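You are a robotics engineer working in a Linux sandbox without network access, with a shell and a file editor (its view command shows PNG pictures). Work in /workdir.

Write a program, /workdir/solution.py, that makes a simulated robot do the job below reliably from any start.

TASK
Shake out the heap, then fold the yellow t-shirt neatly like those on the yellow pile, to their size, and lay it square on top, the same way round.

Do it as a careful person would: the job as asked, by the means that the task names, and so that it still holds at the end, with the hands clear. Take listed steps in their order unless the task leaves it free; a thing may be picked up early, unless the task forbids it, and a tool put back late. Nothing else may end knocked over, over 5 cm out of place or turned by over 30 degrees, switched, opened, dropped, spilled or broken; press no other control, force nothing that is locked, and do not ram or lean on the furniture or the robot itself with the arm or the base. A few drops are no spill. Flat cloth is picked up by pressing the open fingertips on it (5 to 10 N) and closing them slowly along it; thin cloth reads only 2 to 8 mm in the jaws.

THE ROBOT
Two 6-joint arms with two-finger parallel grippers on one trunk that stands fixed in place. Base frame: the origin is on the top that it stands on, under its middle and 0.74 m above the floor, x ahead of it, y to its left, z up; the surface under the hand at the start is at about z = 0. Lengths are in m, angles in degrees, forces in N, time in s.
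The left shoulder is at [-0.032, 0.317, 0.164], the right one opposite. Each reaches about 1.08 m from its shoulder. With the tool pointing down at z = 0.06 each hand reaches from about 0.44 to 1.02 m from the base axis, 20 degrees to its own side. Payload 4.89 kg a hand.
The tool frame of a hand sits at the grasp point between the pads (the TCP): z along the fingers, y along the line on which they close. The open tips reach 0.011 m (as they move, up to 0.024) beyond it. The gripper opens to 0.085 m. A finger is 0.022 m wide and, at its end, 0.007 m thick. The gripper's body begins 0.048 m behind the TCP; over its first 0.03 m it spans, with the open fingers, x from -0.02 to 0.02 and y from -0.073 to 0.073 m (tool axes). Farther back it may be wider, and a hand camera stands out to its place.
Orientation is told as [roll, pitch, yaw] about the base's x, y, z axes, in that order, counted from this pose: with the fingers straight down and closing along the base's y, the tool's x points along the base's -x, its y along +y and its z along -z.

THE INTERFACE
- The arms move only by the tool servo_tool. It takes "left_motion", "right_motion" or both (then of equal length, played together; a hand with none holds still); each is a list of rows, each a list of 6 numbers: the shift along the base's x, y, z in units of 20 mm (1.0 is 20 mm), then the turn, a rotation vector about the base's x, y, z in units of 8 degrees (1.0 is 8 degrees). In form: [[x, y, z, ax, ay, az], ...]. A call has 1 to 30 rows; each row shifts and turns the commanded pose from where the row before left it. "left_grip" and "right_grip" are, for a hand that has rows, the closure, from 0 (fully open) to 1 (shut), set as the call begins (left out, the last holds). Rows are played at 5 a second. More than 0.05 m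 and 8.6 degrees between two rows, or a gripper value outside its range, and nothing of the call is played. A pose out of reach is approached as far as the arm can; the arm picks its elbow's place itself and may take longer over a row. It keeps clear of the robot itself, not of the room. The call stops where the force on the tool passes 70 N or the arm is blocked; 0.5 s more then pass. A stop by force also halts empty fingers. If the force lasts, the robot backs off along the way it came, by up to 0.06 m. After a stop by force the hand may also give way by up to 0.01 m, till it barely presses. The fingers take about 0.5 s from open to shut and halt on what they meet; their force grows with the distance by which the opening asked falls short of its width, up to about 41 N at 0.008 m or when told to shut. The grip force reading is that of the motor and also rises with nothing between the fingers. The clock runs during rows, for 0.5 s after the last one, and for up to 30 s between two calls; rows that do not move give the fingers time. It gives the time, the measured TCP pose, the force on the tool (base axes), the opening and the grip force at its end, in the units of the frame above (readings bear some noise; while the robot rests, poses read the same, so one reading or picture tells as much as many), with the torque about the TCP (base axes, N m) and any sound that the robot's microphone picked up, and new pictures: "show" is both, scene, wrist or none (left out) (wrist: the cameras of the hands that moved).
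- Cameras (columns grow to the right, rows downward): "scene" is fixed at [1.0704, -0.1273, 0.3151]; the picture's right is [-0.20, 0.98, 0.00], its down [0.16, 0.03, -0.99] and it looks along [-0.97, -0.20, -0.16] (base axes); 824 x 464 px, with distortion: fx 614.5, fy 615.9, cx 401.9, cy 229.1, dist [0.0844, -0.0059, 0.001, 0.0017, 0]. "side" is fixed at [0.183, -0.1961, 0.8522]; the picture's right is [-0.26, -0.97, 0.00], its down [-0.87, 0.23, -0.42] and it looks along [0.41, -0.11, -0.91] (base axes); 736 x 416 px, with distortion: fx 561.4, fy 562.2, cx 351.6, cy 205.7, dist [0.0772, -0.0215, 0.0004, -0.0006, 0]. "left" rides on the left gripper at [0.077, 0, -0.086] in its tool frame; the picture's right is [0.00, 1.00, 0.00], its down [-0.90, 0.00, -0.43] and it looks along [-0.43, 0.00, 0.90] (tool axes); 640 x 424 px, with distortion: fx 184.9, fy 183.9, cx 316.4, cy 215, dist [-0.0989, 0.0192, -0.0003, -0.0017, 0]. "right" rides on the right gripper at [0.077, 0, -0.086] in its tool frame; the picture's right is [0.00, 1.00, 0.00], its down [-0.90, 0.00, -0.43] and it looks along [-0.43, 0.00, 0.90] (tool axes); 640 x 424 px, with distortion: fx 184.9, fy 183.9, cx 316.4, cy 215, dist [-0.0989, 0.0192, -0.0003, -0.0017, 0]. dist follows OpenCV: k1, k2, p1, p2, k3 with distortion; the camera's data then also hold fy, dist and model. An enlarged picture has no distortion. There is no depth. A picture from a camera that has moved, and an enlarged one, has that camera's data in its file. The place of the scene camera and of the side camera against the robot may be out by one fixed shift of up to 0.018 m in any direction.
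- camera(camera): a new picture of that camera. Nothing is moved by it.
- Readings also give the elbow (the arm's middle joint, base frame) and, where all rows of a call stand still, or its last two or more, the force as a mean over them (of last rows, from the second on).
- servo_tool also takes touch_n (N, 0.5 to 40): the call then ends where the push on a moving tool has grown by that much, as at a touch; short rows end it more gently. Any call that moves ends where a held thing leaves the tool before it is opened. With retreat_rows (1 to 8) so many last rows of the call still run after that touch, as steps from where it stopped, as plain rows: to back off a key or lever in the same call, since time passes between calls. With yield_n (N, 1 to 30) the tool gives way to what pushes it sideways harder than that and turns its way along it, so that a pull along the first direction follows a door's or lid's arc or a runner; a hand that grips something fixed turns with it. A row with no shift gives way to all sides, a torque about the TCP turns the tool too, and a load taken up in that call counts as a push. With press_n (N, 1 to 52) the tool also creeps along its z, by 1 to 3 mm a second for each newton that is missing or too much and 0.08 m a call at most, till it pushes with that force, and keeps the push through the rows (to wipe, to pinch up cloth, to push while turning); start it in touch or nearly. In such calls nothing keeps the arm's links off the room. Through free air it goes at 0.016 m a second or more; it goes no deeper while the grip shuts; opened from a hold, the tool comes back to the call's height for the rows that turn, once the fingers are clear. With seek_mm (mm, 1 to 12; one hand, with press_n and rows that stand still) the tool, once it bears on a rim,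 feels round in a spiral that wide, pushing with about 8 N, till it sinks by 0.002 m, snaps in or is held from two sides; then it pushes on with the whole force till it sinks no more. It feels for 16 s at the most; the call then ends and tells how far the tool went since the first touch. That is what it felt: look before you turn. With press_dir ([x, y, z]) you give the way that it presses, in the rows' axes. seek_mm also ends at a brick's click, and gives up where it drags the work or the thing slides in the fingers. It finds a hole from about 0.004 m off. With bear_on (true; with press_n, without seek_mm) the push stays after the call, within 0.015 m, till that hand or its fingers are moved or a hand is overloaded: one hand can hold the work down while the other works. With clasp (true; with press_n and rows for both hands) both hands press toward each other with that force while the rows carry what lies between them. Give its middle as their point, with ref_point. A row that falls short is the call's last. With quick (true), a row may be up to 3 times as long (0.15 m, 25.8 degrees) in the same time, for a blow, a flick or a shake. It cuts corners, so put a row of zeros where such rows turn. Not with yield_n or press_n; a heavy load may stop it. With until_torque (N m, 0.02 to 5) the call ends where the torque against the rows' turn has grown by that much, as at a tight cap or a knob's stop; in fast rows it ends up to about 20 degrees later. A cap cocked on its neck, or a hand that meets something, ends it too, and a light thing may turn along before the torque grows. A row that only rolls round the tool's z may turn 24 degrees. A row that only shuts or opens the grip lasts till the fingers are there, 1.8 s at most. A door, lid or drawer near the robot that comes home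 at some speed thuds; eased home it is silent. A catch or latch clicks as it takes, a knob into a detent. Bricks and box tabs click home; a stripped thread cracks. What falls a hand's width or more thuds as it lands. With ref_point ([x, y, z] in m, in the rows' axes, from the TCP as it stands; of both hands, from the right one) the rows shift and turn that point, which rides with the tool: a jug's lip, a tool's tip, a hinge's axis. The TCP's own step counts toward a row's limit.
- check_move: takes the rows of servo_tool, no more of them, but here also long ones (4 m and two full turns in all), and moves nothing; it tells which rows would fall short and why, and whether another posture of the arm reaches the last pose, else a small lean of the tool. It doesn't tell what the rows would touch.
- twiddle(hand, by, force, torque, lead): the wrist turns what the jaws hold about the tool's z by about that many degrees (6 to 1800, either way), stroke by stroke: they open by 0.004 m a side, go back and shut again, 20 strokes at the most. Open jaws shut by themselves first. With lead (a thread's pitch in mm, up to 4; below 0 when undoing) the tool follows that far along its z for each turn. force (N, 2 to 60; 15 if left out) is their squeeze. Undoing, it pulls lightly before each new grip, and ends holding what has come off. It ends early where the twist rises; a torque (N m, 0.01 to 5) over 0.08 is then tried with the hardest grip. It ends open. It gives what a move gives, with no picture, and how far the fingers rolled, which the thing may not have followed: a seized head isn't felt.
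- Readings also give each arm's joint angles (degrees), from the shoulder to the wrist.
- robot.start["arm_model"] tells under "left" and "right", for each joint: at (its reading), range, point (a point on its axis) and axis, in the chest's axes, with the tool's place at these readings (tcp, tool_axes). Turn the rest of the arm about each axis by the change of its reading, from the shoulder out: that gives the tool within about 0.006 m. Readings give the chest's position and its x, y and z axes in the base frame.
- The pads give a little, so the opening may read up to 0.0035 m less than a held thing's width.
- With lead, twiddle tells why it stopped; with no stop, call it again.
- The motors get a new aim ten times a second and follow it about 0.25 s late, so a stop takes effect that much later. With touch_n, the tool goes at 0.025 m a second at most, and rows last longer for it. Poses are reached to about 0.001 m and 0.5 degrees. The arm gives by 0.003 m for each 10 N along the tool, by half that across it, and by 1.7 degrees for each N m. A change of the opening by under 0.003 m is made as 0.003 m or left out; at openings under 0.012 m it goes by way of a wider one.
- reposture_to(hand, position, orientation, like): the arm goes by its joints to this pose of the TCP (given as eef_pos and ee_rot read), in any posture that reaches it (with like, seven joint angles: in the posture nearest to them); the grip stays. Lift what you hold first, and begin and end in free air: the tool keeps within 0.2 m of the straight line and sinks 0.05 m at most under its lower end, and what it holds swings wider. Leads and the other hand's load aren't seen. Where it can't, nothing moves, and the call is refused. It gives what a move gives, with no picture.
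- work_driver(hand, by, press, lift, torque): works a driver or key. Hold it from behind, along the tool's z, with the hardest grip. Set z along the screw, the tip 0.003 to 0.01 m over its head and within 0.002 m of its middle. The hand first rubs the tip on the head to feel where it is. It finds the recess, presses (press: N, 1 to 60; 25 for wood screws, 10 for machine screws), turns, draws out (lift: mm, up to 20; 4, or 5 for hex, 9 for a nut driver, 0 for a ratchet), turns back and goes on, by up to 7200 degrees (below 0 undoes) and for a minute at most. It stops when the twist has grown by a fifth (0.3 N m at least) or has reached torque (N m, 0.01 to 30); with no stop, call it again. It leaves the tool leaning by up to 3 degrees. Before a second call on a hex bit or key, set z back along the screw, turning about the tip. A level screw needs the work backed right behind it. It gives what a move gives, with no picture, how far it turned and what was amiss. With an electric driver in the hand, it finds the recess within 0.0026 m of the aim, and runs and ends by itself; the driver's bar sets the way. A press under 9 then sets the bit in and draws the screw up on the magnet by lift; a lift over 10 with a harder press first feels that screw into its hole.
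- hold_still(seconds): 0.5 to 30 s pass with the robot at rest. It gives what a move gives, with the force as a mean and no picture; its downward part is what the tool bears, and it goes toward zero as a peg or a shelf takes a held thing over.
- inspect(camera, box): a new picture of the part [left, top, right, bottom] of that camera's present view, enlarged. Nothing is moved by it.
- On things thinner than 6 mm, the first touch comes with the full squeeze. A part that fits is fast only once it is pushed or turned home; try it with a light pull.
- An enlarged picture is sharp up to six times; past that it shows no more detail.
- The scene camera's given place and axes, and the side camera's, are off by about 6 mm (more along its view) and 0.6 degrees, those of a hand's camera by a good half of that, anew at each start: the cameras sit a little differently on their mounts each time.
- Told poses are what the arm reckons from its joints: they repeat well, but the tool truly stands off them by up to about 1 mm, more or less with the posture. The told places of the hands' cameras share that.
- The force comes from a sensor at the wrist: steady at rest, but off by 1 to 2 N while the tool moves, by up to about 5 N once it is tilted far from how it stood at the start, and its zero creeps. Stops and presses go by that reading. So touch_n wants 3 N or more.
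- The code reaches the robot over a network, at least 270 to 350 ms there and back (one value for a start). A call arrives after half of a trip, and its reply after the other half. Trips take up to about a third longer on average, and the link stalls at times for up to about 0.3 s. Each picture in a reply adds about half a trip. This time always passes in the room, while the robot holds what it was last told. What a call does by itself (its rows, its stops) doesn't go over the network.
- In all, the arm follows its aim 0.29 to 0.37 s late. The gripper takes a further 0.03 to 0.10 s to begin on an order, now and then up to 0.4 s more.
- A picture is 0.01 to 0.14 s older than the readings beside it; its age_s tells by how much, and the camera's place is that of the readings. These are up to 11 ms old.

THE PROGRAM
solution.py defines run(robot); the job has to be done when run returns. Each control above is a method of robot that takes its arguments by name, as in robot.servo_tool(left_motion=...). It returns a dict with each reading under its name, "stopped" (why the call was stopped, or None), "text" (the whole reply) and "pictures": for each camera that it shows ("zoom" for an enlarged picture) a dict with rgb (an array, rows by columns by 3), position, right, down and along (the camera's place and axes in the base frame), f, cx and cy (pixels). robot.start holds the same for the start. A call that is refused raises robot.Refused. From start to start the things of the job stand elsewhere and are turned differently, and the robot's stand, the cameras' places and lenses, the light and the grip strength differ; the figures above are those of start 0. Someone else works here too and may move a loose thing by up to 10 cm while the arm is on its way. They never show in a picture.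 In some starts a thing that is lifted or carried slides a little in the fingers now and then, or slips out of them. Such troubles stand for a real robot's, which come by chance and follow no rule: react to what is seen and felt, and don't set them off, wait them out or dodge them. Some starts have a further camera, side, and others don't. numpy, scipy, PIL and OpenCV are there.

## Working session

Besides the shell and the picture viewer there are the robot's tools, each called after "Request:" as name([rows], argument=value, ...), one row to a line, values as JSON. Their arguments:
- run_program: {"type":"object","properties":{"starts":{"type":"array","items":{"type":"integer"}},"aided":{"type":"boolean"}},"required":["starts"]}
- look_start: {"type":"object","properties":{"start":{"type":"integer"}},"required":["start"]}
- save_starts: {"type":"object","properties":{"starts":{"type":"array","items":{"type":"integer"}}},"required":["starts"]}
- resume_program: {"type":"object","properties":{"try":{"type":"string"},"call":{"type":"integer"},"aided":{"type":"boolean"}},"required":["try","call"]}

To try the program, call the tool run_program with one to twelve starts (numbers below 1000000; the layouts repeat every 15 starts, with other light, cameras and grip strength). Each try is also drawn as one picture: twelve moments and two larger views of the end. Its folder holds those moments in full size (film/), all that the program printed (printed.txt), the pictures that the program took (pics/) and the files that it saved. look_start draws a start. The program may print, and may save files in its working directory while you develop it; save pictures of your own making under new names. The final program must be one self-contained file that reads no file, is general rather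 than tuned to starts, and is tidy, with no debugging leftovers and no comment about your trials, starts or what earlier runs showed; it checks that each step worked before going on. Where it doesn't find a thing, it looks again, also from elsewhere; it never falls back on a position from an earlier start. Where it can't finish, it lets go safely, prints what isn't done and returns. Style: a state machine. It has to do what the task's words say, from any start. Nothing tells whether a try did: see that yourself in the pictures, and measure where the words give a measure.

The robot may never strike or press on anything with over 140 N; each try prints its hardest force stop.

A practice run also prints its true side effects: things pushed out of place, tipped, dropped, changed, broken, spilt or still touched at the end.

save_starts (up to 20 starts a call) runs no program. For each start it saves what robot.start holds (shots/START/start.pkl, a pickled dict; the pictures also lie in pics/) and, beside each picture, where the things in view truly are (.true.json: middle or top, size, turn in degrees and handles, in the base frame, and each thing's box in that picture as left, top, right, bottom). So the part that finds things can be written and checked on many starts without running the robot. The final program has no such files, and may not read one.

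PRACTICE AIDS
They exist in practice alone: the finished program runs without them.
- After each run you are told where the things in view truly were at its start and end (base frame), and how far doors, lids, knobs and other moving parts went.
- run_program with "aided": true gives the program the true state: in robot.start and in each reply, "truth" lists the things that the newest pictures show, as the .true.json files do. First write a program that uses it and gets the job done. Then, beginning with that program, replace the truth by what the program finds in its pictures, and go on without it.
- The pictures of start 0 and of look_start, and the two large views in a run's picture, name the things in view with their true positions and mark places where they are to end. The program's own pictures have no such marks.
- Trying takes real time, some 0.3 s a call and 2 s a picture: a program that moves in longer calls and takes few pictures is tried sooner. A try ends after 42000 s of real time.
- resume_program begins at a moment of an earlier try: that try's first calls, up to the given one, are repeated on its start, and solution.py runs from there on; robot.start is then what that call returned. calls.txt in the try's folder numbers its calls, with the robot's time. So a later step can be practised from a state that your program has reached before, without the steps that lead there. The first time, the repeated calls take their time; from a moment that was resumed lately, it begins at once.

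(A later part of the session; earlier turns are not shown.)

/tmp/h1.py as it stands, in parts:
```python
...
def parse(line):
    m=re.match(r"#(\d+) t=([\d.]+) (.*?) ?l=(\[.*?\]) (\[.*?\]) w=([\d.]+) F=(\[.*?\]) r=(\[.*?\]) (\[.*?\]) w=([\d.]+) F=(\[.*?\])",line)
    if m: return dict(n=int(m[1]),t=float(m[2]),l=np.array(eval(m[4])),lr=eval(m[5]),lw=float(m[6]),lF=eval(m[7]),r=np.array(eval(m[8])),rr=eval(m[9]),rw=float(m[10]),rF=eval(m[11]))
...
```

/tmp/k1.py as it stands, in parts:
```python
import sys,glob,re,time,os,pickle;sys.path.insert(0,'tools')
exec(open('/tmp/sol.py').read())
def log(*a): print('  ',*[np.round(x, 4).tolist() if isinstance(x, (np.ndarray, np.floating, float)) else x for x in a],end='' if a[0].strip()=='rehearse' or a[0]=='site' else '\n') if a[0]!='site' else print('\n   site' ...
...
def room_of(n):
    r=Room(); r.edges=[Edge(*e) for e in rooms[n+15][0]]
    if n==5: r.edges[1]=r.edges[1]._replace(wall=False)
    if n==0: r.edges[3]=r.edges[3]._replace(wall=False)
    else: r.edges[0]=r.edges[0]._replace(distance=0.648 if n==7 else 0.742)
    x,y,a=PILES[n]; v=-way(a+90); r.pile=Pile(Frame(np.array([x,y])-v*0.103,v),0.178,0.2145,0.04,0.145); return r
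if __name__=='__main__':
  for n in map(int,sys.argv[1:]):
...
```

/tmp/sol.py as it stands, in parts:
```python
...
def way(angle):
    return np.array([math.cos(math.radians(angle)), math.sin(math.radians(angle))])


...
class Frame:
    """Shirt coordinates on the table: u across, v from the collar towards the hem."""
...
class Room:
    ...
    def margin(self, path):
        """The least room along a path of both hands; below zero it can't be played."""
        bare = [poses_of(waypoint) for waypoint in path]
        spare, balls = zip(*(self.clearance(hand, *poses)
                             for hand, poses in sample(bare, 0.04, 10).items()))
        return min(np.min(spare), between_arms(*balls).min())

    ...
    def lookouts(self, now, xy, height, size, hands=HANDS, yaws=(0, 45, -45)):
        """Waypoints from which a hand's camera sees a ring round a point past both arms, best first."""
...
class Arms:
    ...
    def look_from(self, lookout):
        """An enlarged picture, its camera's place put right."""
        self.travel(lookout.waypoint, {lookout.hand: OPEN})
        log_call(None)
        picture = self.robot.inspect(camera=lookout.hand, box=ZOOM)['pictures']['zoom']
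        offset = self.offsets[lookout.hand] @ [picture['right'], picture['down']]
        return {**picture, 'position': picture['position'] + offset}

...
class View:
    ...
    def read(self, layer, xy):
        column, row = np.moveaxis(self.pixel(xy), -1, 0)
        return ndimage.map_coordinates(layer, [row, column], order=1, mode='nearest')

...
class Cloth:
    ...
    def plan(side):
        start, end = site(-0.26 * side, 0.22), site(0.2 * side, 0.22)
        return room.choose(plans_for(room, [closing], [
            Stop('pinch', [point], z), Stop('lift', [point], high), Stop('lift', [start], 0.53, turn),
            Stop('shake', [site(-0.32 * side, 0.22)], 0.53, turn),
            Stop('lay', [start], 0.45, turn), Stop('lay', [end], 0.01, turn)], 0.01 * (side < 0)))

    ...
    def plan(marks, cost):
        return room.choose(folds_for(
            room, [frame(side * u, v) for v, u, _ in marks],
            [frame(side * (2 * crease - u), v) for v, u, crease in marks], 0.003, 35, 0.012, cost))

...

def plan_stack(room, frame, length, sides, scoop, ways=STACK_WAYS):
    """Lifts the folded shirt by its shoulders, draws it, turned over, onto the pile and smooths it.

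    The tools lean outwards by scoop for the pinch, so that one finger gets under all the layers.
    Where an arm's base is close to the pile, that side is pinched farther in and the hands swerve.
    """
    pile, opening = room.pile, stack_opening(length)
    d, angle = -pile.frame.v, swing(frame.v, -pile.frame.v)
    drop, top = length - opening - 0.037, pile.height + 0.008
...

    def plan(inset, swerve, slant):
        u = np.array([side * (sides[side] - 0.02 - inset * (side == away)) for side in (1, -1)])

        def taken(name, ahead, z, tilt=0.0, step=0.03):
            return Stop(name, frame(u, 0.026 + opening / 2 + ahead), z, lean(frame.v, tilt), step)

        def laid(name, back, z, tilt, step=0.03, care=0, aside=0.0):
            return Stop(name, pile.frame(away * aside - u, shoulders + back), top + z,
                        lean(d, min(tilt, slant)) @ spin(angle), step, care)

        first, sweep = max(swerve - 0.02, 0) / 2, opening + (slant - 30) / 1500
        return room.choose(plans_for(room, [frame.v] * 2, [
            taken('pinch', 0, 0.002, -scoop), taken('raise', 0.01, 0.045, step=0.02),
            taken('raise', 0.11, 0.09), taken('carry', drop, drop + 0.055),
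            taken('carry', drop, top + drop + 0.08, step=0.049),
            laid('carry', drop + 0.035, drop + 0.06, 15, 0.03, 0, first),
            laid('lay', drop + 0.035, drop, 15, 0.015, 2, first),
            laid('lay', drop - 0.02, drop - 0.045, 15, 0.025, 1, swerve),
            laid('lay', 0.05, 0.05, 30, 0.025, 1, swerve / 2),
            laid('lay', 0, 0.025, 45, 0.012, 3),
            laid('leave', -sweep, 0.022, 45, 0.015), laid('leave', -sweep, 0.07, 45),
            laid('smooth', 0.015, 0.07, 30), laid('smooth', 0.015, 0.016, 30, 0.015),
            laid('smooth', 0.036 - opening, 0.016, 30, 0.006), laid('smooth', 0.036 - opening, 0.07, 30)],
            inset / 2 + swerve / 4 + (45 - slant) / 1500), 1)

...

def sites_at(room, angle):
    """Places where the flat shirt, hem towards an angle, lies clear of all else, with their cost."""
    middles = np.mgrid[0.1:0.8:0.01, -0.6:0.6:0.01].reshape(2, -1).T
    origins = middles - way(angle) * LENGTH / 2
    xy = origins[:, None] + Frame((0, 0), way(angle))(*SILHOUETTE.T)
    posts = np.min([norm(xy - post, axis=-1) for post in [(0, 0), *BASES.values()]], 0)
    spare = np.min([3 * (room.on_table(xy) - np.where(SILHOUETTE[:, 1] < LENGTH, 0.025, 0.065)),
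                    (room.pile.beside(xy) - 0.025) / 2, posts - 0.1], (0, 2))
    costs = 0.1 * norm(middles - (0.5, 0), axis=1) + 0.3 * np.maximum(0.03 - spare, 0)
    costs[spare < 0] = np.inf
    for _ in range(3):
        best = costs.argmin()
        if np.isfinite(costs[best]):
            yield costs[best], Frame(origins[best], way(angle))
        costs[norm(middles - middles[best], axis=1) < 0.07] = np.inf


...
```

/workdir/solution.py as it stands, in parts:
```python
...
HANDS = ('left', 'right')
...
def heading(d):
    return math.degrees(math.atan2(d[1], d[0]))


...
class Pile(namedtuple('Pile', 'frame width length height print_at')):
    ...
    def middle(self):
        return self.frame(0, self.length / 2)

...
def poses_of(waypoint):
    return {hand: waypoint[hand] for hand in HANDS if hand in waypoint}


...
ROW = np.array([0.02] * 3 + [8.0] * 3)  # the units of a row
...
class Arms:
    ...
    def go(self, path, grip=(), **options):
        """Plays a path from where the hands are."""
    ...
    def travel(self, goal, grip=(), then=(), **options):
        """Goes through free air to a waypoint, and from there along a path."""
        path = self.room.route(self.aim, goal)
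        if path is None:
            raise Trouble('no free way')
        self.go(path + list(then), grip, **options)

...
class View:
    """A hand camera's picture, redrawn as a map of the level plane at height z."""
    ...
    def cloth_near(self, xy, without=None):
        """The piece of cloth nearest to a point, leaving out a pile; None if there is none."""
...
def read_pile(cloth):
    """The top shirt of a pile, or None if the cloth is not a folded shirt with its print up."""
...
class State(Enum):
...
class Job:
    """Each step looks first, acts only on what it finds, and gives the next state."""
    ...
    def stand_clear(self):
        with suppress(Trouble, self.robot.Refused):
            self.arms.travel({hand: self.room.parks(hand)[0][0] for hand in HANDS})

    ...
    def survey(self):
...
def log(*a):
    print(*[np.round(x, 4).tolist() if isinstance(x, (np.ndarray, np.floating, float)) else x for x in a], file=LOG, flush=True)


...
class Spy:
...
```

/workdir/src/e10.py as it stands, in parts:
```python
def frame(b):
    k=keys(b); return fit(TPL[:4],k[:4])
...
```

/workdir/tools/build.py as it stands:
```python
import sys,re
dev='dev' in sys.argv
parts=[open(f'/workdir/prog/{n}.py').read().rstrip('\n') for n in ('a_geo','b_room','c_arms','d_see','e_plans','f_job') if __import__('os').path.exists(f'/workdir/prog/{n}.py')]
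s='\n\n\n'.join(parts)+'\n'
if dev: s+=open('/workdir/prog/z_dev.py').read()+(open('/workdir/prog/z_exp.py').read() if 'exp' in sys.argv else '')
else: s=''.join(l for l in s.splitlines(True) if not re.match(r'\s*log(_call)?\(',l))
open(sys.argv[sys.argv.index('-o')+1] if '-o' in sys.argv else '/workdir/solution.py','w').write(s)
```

```bash
cd /workdir; cat > /tmp/k12.py <<'E'
import sys; args=sys.argv[1:]; sys.argv=['x']
exec(open('/tmp/k1.py').read().split("if __name__")[0])
src=open('/tmp/sol.py').read(); a=src.index('def plan_stack'); b=src.index('def sites_at')
s=src[a:b].replace("def plan(inset, swerve, slant):","def plan(inset, swerve, slant, short, inset2, t0):").replace("- inset * (side == away))","- inset * (side == away) - inset2 * (side != away))").replace("shoulders + back)","shoulders + back - short)").replace("first, sweep = max(swerve - 0.02, 0) / 2,","first, sweep = swerve if swerve<0 else max(swerve - 0.02, 0) / 2,").replace(", 15, 0.0",", t0, 0.0").replace("inset / 2 + swerve / 4 + (45 - slant) / 1500","0")
exec(s)
n=int(args[0]); r=room_of(n); site=Frame((float(args[1]),float(args[2])),way(float(args[3])))
for w in eval(args[4]):
    p=plan_stack(r,site,0.238,{1:0.09,-1:0.09},10,[w]); print(w,p and (round(p.cost,3),round(r.margin(p.path),3)),flush=True)
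E
(OMP_NUM_THREADS=1 timeout 560 python /tmp/k12.py 7 0.135 0.081 -3 "itertools.product((0,),(0,-0.015,0.015),(45,),(0,0.012),(0,0.02),(15,35))" > /tmp/o1.txt 2>&1 &  OMP_NUM_THREADS=1 timeout 560 python /tmp/k12.py 7 0.135 0.081 -3 "itertools.product((0,),(0,-0.015,0.015),(45,20),(0,0.012),(0,0.02),(-10,))" > /tmp/o2.txt 2>&1; wait); cat /tmp/o1.txt /tmp/o2.txt
```

```text
(0, 0, 45, 0, 0, 15) (np.float64(0.087), np.float64(0.003))
(0, 0, 45, 0, 0, 35) (np.float64(0.065), np.float64(0.002))
(0, 0, 45, 0, 0.02, 15) (np.float64(0.067), np.float64(0.004))
(0, 0, 45, 0, 0.02, 35) (np.float64(0.077), np.float64(0.002))
(0, 0, 45, 0.012, 0, 15) (np.float64(0.089), np.float64(0.005))
(0, 0, 45, 0.012, 0, 35) (np.float64(0.094), np.float64(0.005))
(0, 0, 45, 0.012, 0.02, 15) (np.float64(0.064), np.float64(0.004))
(0, 0, 45, 0.012, 0.02, 35) (np.float64(0.072), np.float64(0.003))
(0, -0.015, 45, 0, 0, 15) (np.float64(0.081), np.float64(0.001))
(0, -0.015, 45, 0, 0, 35) (np.float64(0.055), np.float64(0.004))
(0, -0.015, 45, 0, 0.02, 15) (np.float64(0.062), np.float64(0.003))
(0, -0.015, 45, 0, 0.02, 35) (np.float64(0.074), np.float64(0.003))
(0, -0.015, 45, 0.012, 0, 15) (np.float64(0.085), np.float64(0.003))
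(0, -0.015, 45, 0.012, 0, 35) (np.float64(0.057), np.float64(0.002))
(0, -0.015, 45, 0.012, 0.02, 15) (np.float64(0.125), np.float64(0.002))
(0, -0.015, 45, 0.012, 0.02, 35) (np.float64(0.069), np.float64(0.003))
(0, 0.015, 45, 0, 0, 15) (np.float64(0.088), np.float64(0.003))
(0, 0.015, 45, 0, 0, 35) (np.float64(0.094), np.float64(0.001))
(0, 0.015, 45, 0, 0.02, 15) None
(0, 0.015, 45, 0, 0.02, 35) (np.float64(0.072), np.float64(0.004))
(0, 0.015, 45, 0.012, 0, 15) (np.float64(0.088), np.float64(0.003))
(0, 0.015, 45, 0.012, 0, 35) None
(0, 0.015, 45, 0.012, 0.02, 15) (np.float64(0.06), np.float64(0.002))
(0, 0.015, 45, 0.012, 0.02, 35) (np.float64(0.061), np.float64(0.003))
(0, 0, 45, 0, 0, -10) (np.float64(0.095), np.float64(0.003))
(0, 0, 45, 0, 0.02, -10) (np.float64(0.134), np.float64(0.002))
(0, 0, 45, 0.012, 0, -10) (np.float64(0.097), np.float64(0.004))
(0, 0, 45, 0.012, 0.02, -10) (np.float64(0.128), np.float64(0.002))
(0, 0, 20, 0, 0, -10) (np.float64(0.095), np.float64(0.003))
(0, 0, 20, 0, 0.02, -10) (np.float64(0.137), np.float64(0.004))
(0, 0, 20, 0.012, 0, -10) (np.float64(0.097), np.float64(0.004))
(0, 0, 20, 0.012, 0.02, -10) (np.float64(0.13), np.float64(0.002))
(0, -0.015, 45, 0, 0, -10) (np.float64(0.097), np.float64(0.001))
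(0, -0.015, 45, 0, 0.02, -10) (np.float64(0.133), np.float64(0.002))
(0, -0.015, 45, 0.012, 0, -10) (np.float64(0.083), np.float64(0.003))
(0, -0.015, 45, 0.012, 0.02, -10) (np.float64(0.131), np.float64(0.002))
(0, -0.015, 20, 0, 0, -10) None
(0, -0.015, 20, 0, 0.02, -10) (np.float64(0.134), np.float64(0.002))
(0, -0.015, 20, 0.012, 0, -10) (np.float64(0.086), np.float64(0.004))
(0, -0.015, 20, 0.012, 0.02, -10) (np.float64(0.133), np.float64(0.002))
(0, 0.015, 45, 0, 0, -10) (np.float64(0.097), np.float64(0.003))
(0, 0.015, 45, 0, 0.02, -10) (np.float64(0.142), np.float64(0.004))
(0, 0.015, 45, 0.012, 0, -10) (np.float64(0.057), np.float64(0.002))
(0, 0.015, 45, 0.012, 0.02, -10) (np.float64(0.131), np.float64(0.002))
(0, 0.015, 20, 0, 0, -10) (np.float64(0.096), np.float64(0.002))
(0, 0.015, 20, 0, 0.02, -10) (np.float64(0.14), np.float64(0.001))
(0, 0.015, 20, 0.012, 0, -10) (np.float64(0.052), np.float64(0.002))
(0, 0.015, 20, 0.012, 0.02, -10) (np.float64(0.133), np.float64(0.002))
```

```bash
cd /workdir; cat > prog/z_exp.py <<'E'


def run(robot):
    import pickle
    job = Job(Spy(robot))
    job.visits[State.SURVEY] = 1
    job.survey()
    arms, room = job.arms, job.room
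    log('offsets', arms.offsets)
    for hand in HANDS:
        for yaw in (0, 45):
            lo = room.lookouts(arms.aim, room.pile.middle, 0.54, 0.13, [hand], [yaw])
            if lo:
                p = read_pile(View(arms.look_from(lo[0]), room.pile.middle, room.pile.height, 0.3).cloth_near(room.pile.middle))
                log('again', hand, yaw, p and (p.middle.round(4), round(p.width, 4), round(p.length, 4), round(heading(p.frame.v), 1)))
    plan = plan_stack(room, job.site, 0.238, {1: 0.09, -1: 0.09}, 10)
    log('stack', plan.cost, room.margin(plan.path))
    path = [w for w in plan.path if w['leg'] != 'pinch' and w['leg'] != 'raise']
    arms.travel(poses_of(path[0]), dict.fromkeys(HANDS, 0))
    rng = np.random.default_rng(1)
    data = []
    try:
        for w in path[1:]:
            arms.go([w])
            log('   at', w['leg'], room.margin([w]))
            if w['leg'] in ('lay', 'leave'):
                for i in range(14):
                    hand = HANDS[i % 2]
                    row = np.r_[rng.uniform(-0.04, 0.04, 2), rng.uniform(0, 0.03), rng.uniform(-25, 25, 2), rng.uniform(-8, 8)] / 30
                    o = robot.check_move(**{hand + '_motion': [(row / ROW).tolist()] * 30})
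                    data.append((dict(arms.aim), hand, row, o['text']))
        log('keys', list(o))
    except Trouble as e:
        log('!! TROUBLE', repr(e))
    pickle.dump(data, open('cal.pkl', 'wb'))
    job.stand_clear()
E
python tools/build.py dev exp; python -c "import ast;ast.parse(open('/workdir/solution.py').read())"
```

```text
(no output)
```

Request:
run_program(starts=[172,165,176,167,166,171,157,150,170,178], aided=true)

```text
start 172: the program crashed; ended at 33 s after 11 calls; force stops 0; side effects: none; picture: runs/025_start172/film.png
truly, at the start (base frame, m): yellow t-shirt middle [0.292, 0.421, 0.032], its own corners (two of the hem, then the upper outer ends) [[0.296, 0.342, 0.001], [0.288, 0.414, 0.001], [0.39, 0.471, 0.001], [0.215, 0.366, 0.001]], the middle of its top edge [0.314, 0.505, 0.005], 21% lying open
truly, at the end (base frame, m): yellow t-shirt middle [0.292, 0.421, 0.032], its own corners (two of the hem, then the upper outer ends) [[0.296, 0.342, 0.001], [0.288, 0.414, 0.001], [0.39, 0.471, 0.001], [0.215, 0.366, 0.001]], the middle of its top edge [0.314, 0.505, 0.005], 21% lying open; folded yellow t-shirt middle [0.024, -0.176, 0.031], turned -103.0 degrees; folded yellow t-shirt middle [0.034, -0.177, 0.01], turned -105.0 degrees
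Traceback (most recent call last):
  File "solution.py", line 1527, in run
    job.survey()
    ~~~~~~~~~~^^
  File "solution.py", line 1308, in survey
    found = locate_print(self.arms.look_round(near, 0.47, 0.08), near)
  File "solution.py", line 877, in locate_print
    for hand, picture in sights:
                         ^^^^^^
  File "solution.py", line 572, in look_round
    yield hand, self.look_from(lookout)
                ~~~~~~~~~~~~~~^^^^^^^^^
  File "solution.py", line 552, in look_from
    self.travel(lookout.waypoint, {lookout.hand: OPEN})
    ~~~~~~~~~~~^^^^^^^^^^^^^^^^^^^^^^^^^^^^^^^^^^^^^^^^
  File "solution.py", line 479, in travel
    raise Trouble('no free way')
<run_path>.Trouble: no free way

start 165: the program crashed; ended at 28 s after 14 calls; force stops 0; side effects: pressed on wally- with the arm or base; picture: runs/025_start165/film.png
truly, at the start (base frame, m): yellow t-shirt middle [0.493, -0.418, 0.032], its own corners (two of the hem, then the upper outer ends) [[0.456, -0.348, 0.002], [0.493, -0.41, 0.001], [0.424, -0.504, 0.001], [0.54, -0.336, 0.001]], the middle of its top edge [0.507, -0.504, 0.005], 21% lying open; folded yellow t-shirt middle [0.188, 0.1, 0.031], turned 132.0 degrees; folded yellow t-shirt middle [0.181, 0.093, 0.01], turned 129.0 degrees
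truly, at the end (base frame, m): yellow t-shirt middle [0.493, -0.418, 0.032], its own corners (two of the hem, then the upper outer ends) [[0.456, -0.348, 0.002], [0.493, -0.41, 0.001], [0.424, -0.504, 0.001], [0.54, -0.336, 0.001]], the middle of its top edge [0.507, -0.504, 0.005], 21% lying open; folded yellow t-shirt middle [0.188, 0.1, 0.031], turned 132.0 degrees; folded yellow t-shirt middle [0.181, 0.093, 0.01], turned 129.0 degrees
Traceback (most recent call last):
  File "solution.py", line 1527, in run
    job.survey()
    ~~~~~~~~~~^^
  File "solution.py", line 1308, in survey
    found = locate_print(self.arms.look_round(near, 0.47, 0.08), near)
  File "solution.py", line 877, in locate_print
    for hand, picture in sights:
                         ^^^^^^
  File "solution.py", line 572, in look_round
    yield hand, self.look_from(lookout)
                ~~~~~~~~~~~~~~^^^^^^^^^
  File "solution.py", line 552, in look_from
    self.travel(lookout.waypoint, {lookout.hand: OPEN})
    ~~~~~~~~~~~^^^^^^^^^^^^^^^^^^^^^^^^^^^^^^^^^^^^^^^^
  File "solution.py", line 480, in travel
    self.go(path + list(then), grip, **options)
    ~~~~~~~^^^^^^^^^^^^^^^^^^^^^^^^^^^^^^^^^^^^
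  File "solution.py", line 469, in go
    self.call({hand: rows[hand][first:first + 30] for hand in rows}, grip,
    ~~~~~~~~~^^^^^^^^^^^^^^^^^^^^^^^^^^^^^^^^^^^^^^^^^^^^^^^^^^^^^^^^^^^^^
  File "solution.py", line 448, in call
    raise Trouble(self.last['stopped'])
<run_path>.Trouble: stopped in row 5 (right hand): the arm was blocked (upper arm on something outside); the commanded pose is now the measured one

start 176: the program crashed; ended at 13 s after 4 calls; force stops 0; side effects: none; picture: runs/025_start176/film.png
truly, at the start (base frame, m): yellow t-shirt middle [0.379, 0.36, 0.032], its own corners (two of the hem, then the upper outer ends) [[0.352, 0.286, 0.001], [0.373, 0.356, 0.001], [0.489, 0.367, 0.001], [0.286, 0.34, 0.001]], the middle of its top edge [0.433, 0.429, 0.005], 21% lying open; light switch rocker middle [0.736, 0.7, 0.453], turned to 7.0 degrees (shut -7.0, open 7.0)
truly, at the end (base frame, m): yellow t-shirt middle [0.379, 0.36, 0.032], its own corners (two of the hem, then the upper outer ends) [[0.352, 0.286, 0.001], [0.373, 0.356, 0.001], [0.489, 0.367, 0.001], [0.286, 0.34, 0.001]], the middle of its top edge [0.433, 0.429, 0.005], 21% lying open; folded yellow t-shirt middle [0.143, -0.185, 0.031], turned -84.0 degrees; folded yellow t-shirt middle [0.155, -0.176, 0.01], turned -86.0 degrees
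truly, parts that move: light switch rocker turns from -7 (shut) to 7 (open) degrees: 7 at the start, 7 to 7 on the way, 7 at the end
Traceback (most recent call last):
  File "solution.py", line 1527, in run
    job.survey()
    ~~~~~~~~~~^^
  File "solution.py", line 1308, in survey
    found = locate_print(self.arms.look_round(near, 0.47, 0.08), near)
  File "solution.py", line 877, in locate_print
    for hand, picture in sights:
                         ^^^^^^
  File "solution.py", line 572, in look_round
    yield hand, self.look_from(lookout)
                ~~~~~~~~~~~~~~^^^^^^^^^
  File "solution.py", line 552, in look_from
    self.travel(lookout.waypoint, {lookout.hand: OPEN})
    ~~~~~~~~~~~^^^^^^^^^^^^^^^^^^^^^^^^^^^^^^^^^^^^^^^^
  File "solution.py", line 480, in travel
    self.go(path + list(then), grip, **options)
    ~~~~~~~^^^^^^^^^^^^^^^^^^^^^^^^^^^^^^^^^^^^
  File "solution.py", line 469, in go
    self.call({hand: rows[hand][first:first + 30] for hand in rows}, grip,
    ~~~~~~~~~^^^^^^^^^^^^^^^^^^^^^^^^^^^^^^^^^^^^^^^^^^^^^^^^^^^^^^^^^^^^^
  File "solution.py", line 456, in call
    raise Trouble(f'the {hand} arm fell short')
<run_path>.Trouble: the left arm fell short

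start 167: the program ran to its end; ended at 183 s after 167 calls; force stops 0; side effects: none; picture: runs/025_start167/film.png
truly, at the start (base frame, m): yellow t-shirt middle [0.26, 0.381, 0.032], its own corners (two of the hem, then the upper outer ends) [[0.277, 0.303, 0.001], [0.258, 0.373, 0.001], [0.351, 0.444, 0.001], [0.192, 0.315, 0.001]], the middle of its top edge [0.271, 0.467, 0.005], 21% lying open
truly, at the end (base frame, m): yellow t-shirt middle [0.26, 0.381, 0.032], its own corners (two of the hem, then the upper outer ends) [[0.277, 0.303, 0.001], [0.258, 0.373, 0.001], [0.351, 0.444, 0.001], [0.192, 0.315, 0.001]], the middle of its top edge [0.271, 0.467, 0.005], 21% lying open; folded yellow t-shirt middle [0.12, -0.236, 0.031], turned -96.0 degrees; folded yellow t-shirt middle [0.13, -0.239, 0.01], turned -99.0 degrees

start 166: the program crashed; ended at 55 s after 26 calls; force stops 0; side effects: none; picture: runs/025_start166/film.png
truly, at the start (base frame, m): yellow t-shirt middle [0.282, 0.352, 0.032], its own corners (two of the hem, then the upper outer ends) [[0.301, 0.275, 0.001], [0.28, 0.345, 0.001], [0.37, 0.419, 0.001], [0.217, 0.284, 0.001]], the middle of its top edge [0.289, 0.439, 0.005], 21% lying open
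truly, at the end (base frame, m): yellow t-shirt middle [0.282, 0.352, 0.032], its own corners (two of the hem, then the upper outer ends) [[0.301, 0.275, 0.001], [0.28, 0.345, 0.001], [0.37, 0.419, 0.001], [0.217, 0.284, 0.001]], the middle of its top edge [0.289, 0.439, 0.005], 21% lying open; folded yellow t-shirt middle [0.154, -0.226, 0.031], turned -109.0 degrees; folded yellow t-shirt middle [0.164, -0.223, 0.01], turned -112.0 degrees
Traceback (most recent call last):
  File "solution.py", line 1534, in run
    p = read_pile(View(arms.look_from(lo[0]), room.pile.middle, room.pile.height, 0.3).cloth_near(room.pile.middle))
                       ~~~~~~~~~~~~~~^^^^^^^
  File "solution.py", line 552, in look_from
    self.travel(lookout.waypoint, {lookout.hand: OPEN})
    ~~~~~~~~~~~^^^^^^^^^^^^^^^^^^^^^^^^^^^^^^^^^^^^^^^^
  File "solution.py", line 480, in travel
    self.go(path + list(then), grip, **options)
    ~~~~~~~^^^^^^^^^^^^^^^^^^^^^^^^^^^^^^^^^^^^
  File "solution.py", line 469, in go
    self.call({hand: rows[hand][first:first + 30] for hand in rows}, grip,
    ~~~~~~~~~^^^^^^^^^^^^^^^^^^^^^^^^^^^^^^^^^^^^^^^^^^^^^^^^^^^^^^^^^^^^^
  File "solution.py", line 456, in call
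    raise Trouble(f'the {hand} arm fell short')
<run_path>.Trouble: the left arm fell short

start 171: the program crashed; ended at 11 s after 4 calls; force stops 0; side effects: none; picture: runs/025_start171/film.png
truly, at the start (base frame, m): yellow t-shirt middle [0.268, 0.384, 0.032], its own corners (two of the hem, then the upper outer ends) [[0.246, 0.308, 0.001], [0.263, 0.379, 0.001], [0.378, 0.398, 0.001], [0.177, 0.357, 0.001]], the middle of its top edge [0.318, 0.456, 0.005], 20% lying open
truly, at the end (base frame, m): yellow t-shirt middle [0.268, 0.384, 0.032], its own corners (two of the hem, then the upper outer ends) [[0.246, 0.308, 0.001], [0.263, 0.379, 0.001], [0.378, 0.398, 0.001], [0.177, 0.357, 0.001]], the middle of its top edge [0.318, 0.456, 0.005], 20% lying open; folded yellow t-shirt middle [0.145, -0.188, 0.031], turned -76.0 degrees; folded yellow t-shirt middle [0.155, -0.176, 0.01], turned -79.0 degrees
Traceback (most recent call last):
  File "solution.py", line 1527, in run
    job.survey()
    ~~~~~~~~~~^^
  File "solution.py", line 1308, in survey
    found = locate_print(self.arms.look_round(near, 0.47, 0.08), near)
  File "solution.py", line 877, in locate_print
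    for hand, picture in sights:
                         ^^^^^^
  File "solution.py", line 572, in look_round
    yield hand, self.look_from(lookout)
                ~~~~~~~~~~~~~~^^^^^^^^^
  File "solution.py", line 552, in look_from
    self.travel(lookout.waypoint, {lookout.hand: OPEN})
    ~~~~~~~~~~~^^^^^^^^^^^^^^^^^^^^^^^^^^^^^^^^^^^^^^^^
  File "solution.py", line 480, in travel
    self.go(path + list(then), grip, **options)
    ~~~~~~~^^^^^^^^^^^^^^^^^^^^^^^^^^^^^^^^^^^^
  File "solution.py", line 469, in go
    self.call({hand: rows[hand][first:first + 30] for hand in rows}, grip,
    ~~~~~~~~~^^^^^^^^^^^^^^^^^^^^^^^^^^^^^^^^^^^^^^^^^^^^^^^^^^^^^^^^^^^^^
  File "solution.py", line 456, in call
    raise Trouble(f'the {hand} arm fell short')
<run_path>.Trouble: the left arm fell short

start 157: the program crashed; ended at 35 s after 11 calls; force stops 0; side effects: none; picture: runs/025_start157/film.png
truly, at the start (base frame, m): yellow t-shirt middle [0.292, 0.421, 0.032], its own corners (two of the hem, then the upper outer ends) [[0.296, 0.342, 0.001], [0.288, 0.414, 0.001], [0.39, 0.471, 0.001], [0.215, 0.366, 0.001]], the middle of its top edge [0.314, 0.505, 0.005], 21% lying open; light switch rocker middle [0.636, 0.7, 0.453], turned to 7.0 degrees (shut -7.0, open 7.0)
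truly, at the end (base frame, m): yellow t-shirt middle [0.292, 0.421, 0.032], its own corners (two of the hem, then the upper outer ends) [[0.296, 0.342, 0.001], [0.288, 0.414, 0.001], [0.39, 0.471, 0.001], [0.215, 0.366, 0.001]], the middle of its top edge [0.314, 0.505, 0.005], 21% lying open; folded yellow t-shirt middle [0.024, -0.176, 0.031], turned -103.0 degrees; folded yellow t-shirt middle [0.034, -0.177, 0.01], turned -105.0 degrees
truly, parts that move: light switch rocker turns from -7 (shut) to 7 (open) degrees: 7 at the start, 7 to 7 on the way, 7 at the end
Traceback (most recent call last):
  File "solution.py", line 1527, in run
    job.survey()
    ~~~~~~~~~~^^
  File "solution.py", line 1308, in survey
    found = locate_print(self.arms.look_round(near, 0.47, 0.08), near)
  File "solution.py", line 877, in locate_print
    for hand, picture in sights:
                         ^^^^^^
  File "solution.py", line 572, in look_round
    yield hand, self.look_from(lookout)
                ~~~~~~~~~~~~~~^^^^^^^^^
  File "solution.py", line 552, in look_from
    self.travel(lookout.waypoint, {lookout.hand: OPEN})
    ~~~~~~~~~~~^^^^^^^^^^^^^^^^^^^^^^^^^^^^^^^^^^^^^^^^
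  File "solution.py", line 479, in travel
    raise Trouble('no free way')
<run_path>.Trouble: no free way

start 150: the program crashed; ended at 24 s after 14 calls; force stops 0; side effects: none; picture: runs/025_start150/film.png
truly, at the start (base frame, m): yellow t-shirt middle [0.493, -0.418, 0.032], its own corners (two of the hem, then the upper outer ends) [[0.456, -0.348, 0.002], [0.493, -0.41, 0.001], [0.424, -0.504, 0.001], [0.54, -0.336, 0.001]], the middle of its top edge [0.507, -0.504, 0.005], 21% lying open; folded yellow t-shirt middle [0.188, 0.1, 0.031], turned 132.0 degrees; folded yellow t-shirt middle [0.181, 0.093, 0.01], turned 129.0 degrees
truly, at the end (base frame, m): yellow t-shirt middle [0.493, -0.418, 0.032], its own corners (two of the hem, then the upper outer ends) [[0.456, -0.348, 0.002], [0.493, -0.41, 0.001], [0.424, -0.504, 0.001], [0.54, -0.336, 0.001]], the middle of its top edge [0.507, -0.504, 0.005], 21% lying open; folded yellow t-shirt middle [0.188, 0.1, 0.031], turned 132.0 degrees; folded yellow t-shirt middle [0.181, 0.093, 0.01], turned 129.0 degrees
Traceback (most recent call last):
  File "solution.py", line 1527, in run
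    job.survey()
    ~~~~~~~~~~^^
  File "solution.py", line 1308, in survey
    found = locate_print(self.arms.look_round(near, 0.47, 0.08), near)
  File "solution.py", line 877, in locate_print
    for hand, picture in sights:
                         ^^^^^^
  File "solution.py", line 572, in look_round
    yield hand, self.look_from(lookout)
                ~~~~~~~~~~~~~~^^^^^^^^^
  File "solution.py", line 552, in look_from
    self.travel(lookout.waypoint, {lookout.hand: OPEN})
    ~~~~~~~~~~~^^^^^^^^^^^^^^^^^^^^^^^^^^^^^^^^^^^^^^^^
  File "solution.py", line 480, in travel
    self.go(path + list(then), grip, **options)
    ~~~~~~~^^^^^^^^^^^^^^^^^^^^^^^^^^^^^^^^^^^^
  File "solution.py", line 469, in go
    self.call({hand: rows[hand][first:first + 30] for hand in rows}, grip,
    ~~~~~~~~~^^^^^^^^^^^^^^^^^^^^^^^^^^^^^^^^^^^^^^^^^^^^^^^^^^^^^^^^^^^^^
  File "solution.py", line 448, in call
    raise Trouble(self.last['stopped'])
<run_path>.Trouble: stopped in row 5 (right hand): the arm was blocked (upper arm on something outside); the commanded pose is now the measured one

start 170: the program crashed; ended at 60 s after 23 calls; force stops 0; side effects: none; picture: runs/025_start170/film.png
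truly, at the start (base frame, m): yellow t-shirt middle [0.409, 0.423, 0.032], its own corners (two of the hem, then the upper outer ends) [[0.413, 0.344, 0.001], [0.405, 0.416, 0.001], [0.507, 0.473, 0.001], [0.332, 0.368, 0.001]], the middle of its top edge [0.431, 0.507, 0.005], 21% lying open; light switch rocker middle [0.736, 0.7, 0.453], turned to 7.0 degrees (shut -7.0, open 7.0)
truly, at the end (base frame, m): yellow t-shirt middle [0.409, 0.423, 0.032], its own corners (two of the hem, then the upper outer ends) [[0.413, 0.344, 0.001], [0.405, 0.416, 0.001], [0.507, 0.473, 0.001], [0.332, 0.368, 0.001]], the middle of its top edge [0.431, 0.507, 0.005], 21% lying open; folded yellow t-shirt middle [0.121, -0.191, 0.031], turned -97.0 degrees; folded yellow t-shirt middle [0.131, -0.195, 0.01], turned -100.0 degrees
truly, parts that move: light switch rocker turns from -7 (shut) to 7 (open) degrees: 7 at the start, 7 to 7 on the way, 7 at the end
Traceback (most recent call last):
  File "solution.py", line 1534, in run
    p = read_pile(View(arms.look_from(lo[0]), room.pile.middle, room.pile.height, 0.3).cloth_near(room.pile.middle))
                       ~~~~~~~~~~~~~~^^^^^^^
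  File "solution.py", line 552, in look_from
    self.travel(lookout.waypoint, {lookout.hand: OPEN})
    ~~~~~~~~~~~^^^^^^^^^^^^^^^^^^^^^^^^^^^^^^^^^^^^^^^^
  File "solution.py", line 480, in travel
    self.go(path + list(then), grip, **options)
    ~~~~~~~^^^^^^^^^^^^^^^^^^^^^^^^^^^^^^^^^^^^
  File "solution.py", line 469, in go
    self.call({hand: rows[hand][first:first + 30] for hand in rows}, grip,
    ~~~~~~~~~^^^^^^^^^^^^^^^^^^^^^^^^^^^^^^^^^^^^^^^^^^^^^^^^^^^^^^^^^^^^^
  File "solution.py", line 456, in call
    raise Trouble(f'the {hand} arm fell short')
<run_path>.Trouble: the left arm fell short

start 178: the program crashed; ended at 11 s after 4 calls; force stops 0; side effects: none; picture: runs/025_start178/film.png
truly, at the start (base frame, m): yellow t-shirt middle [0.39, 0.416, 0.032], its own corners (two of the hem, then the upper outer ends) [[0.405, 0.338, 0.001], [0.388, 0.409, 0.001], [0.482, 0.477, 0.001], [0.321, 0.351, 0.001]], the middle of its top edge [0.402, 0.502, 0.005], 20% lying open
truly, at the end (base frame, m): yellow t-shirt middle [0.39, 0.416, 0.032], its own corners (two of the hem, then the upper outer ends) [[0.405, 0.338, 0.001], [0.388, 0.409, 0.001], [0.482, 0.477, 0.001], [0.321, 0.351, 0.001]], the middle of its top edge [0.402, 0.502, 0.005], 20% lying open; folded yellow t-shirt middle [0.146, -0.188, 0.031], turned -106.0 degrees; folded yellow t-shirt middle [0.155, -0.188, 0.01], turned -108.0 degrees
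Traceback (most recent call last):
  File "solution.py", line 1527, in run
    job.survey()
    ~~~~~~~~~~^^
  File "solution.py", line 1308, in survey
    found = locate_print(self.arms.look_round(near, 0.47, 0.08), near)
  File "solution.py", line 877, in locate_print
    for hand, picture in sights:
                         ^^^^^^
  File "solution.py", line 572, in look_round
    yield hand, self.look_from(lookout)
                ~~~~~~~~~~~~~~^^^^^^^^^
  File "solution.py", line 552, in look_from
    self.travel(lookout.waypoint, {lookout.hand: OPEN})
    ~~~~~~~~~~~^^^^^^^^^^^^^^^^^^^^^^^^^^^^^^^^^^^^^^^^
  File "solution.py", line 480, in travel
    self.go(path + list(then), grip, **options)
    ~~~~~~~^^^^^^^^^^^^^^^^^^^^^^^^^^^^^^^^^^^^
  File "solution.py", line 469, in go
    self.call({hand: rows[hand][first:first + 30] for hand in rows}, grip,
    ~~~~~~~~~^^^^^^^^^^^^^^^^^^^^^^^^^^^^^^^^^^^^^^^^^^^^^^^^^^^^^^^^^^^^^
  File "solution.py", line 456, in call
    raise Trouble(f'the {hand} arm fell short')
<run_path>.Trouble: the left arm fell short
```

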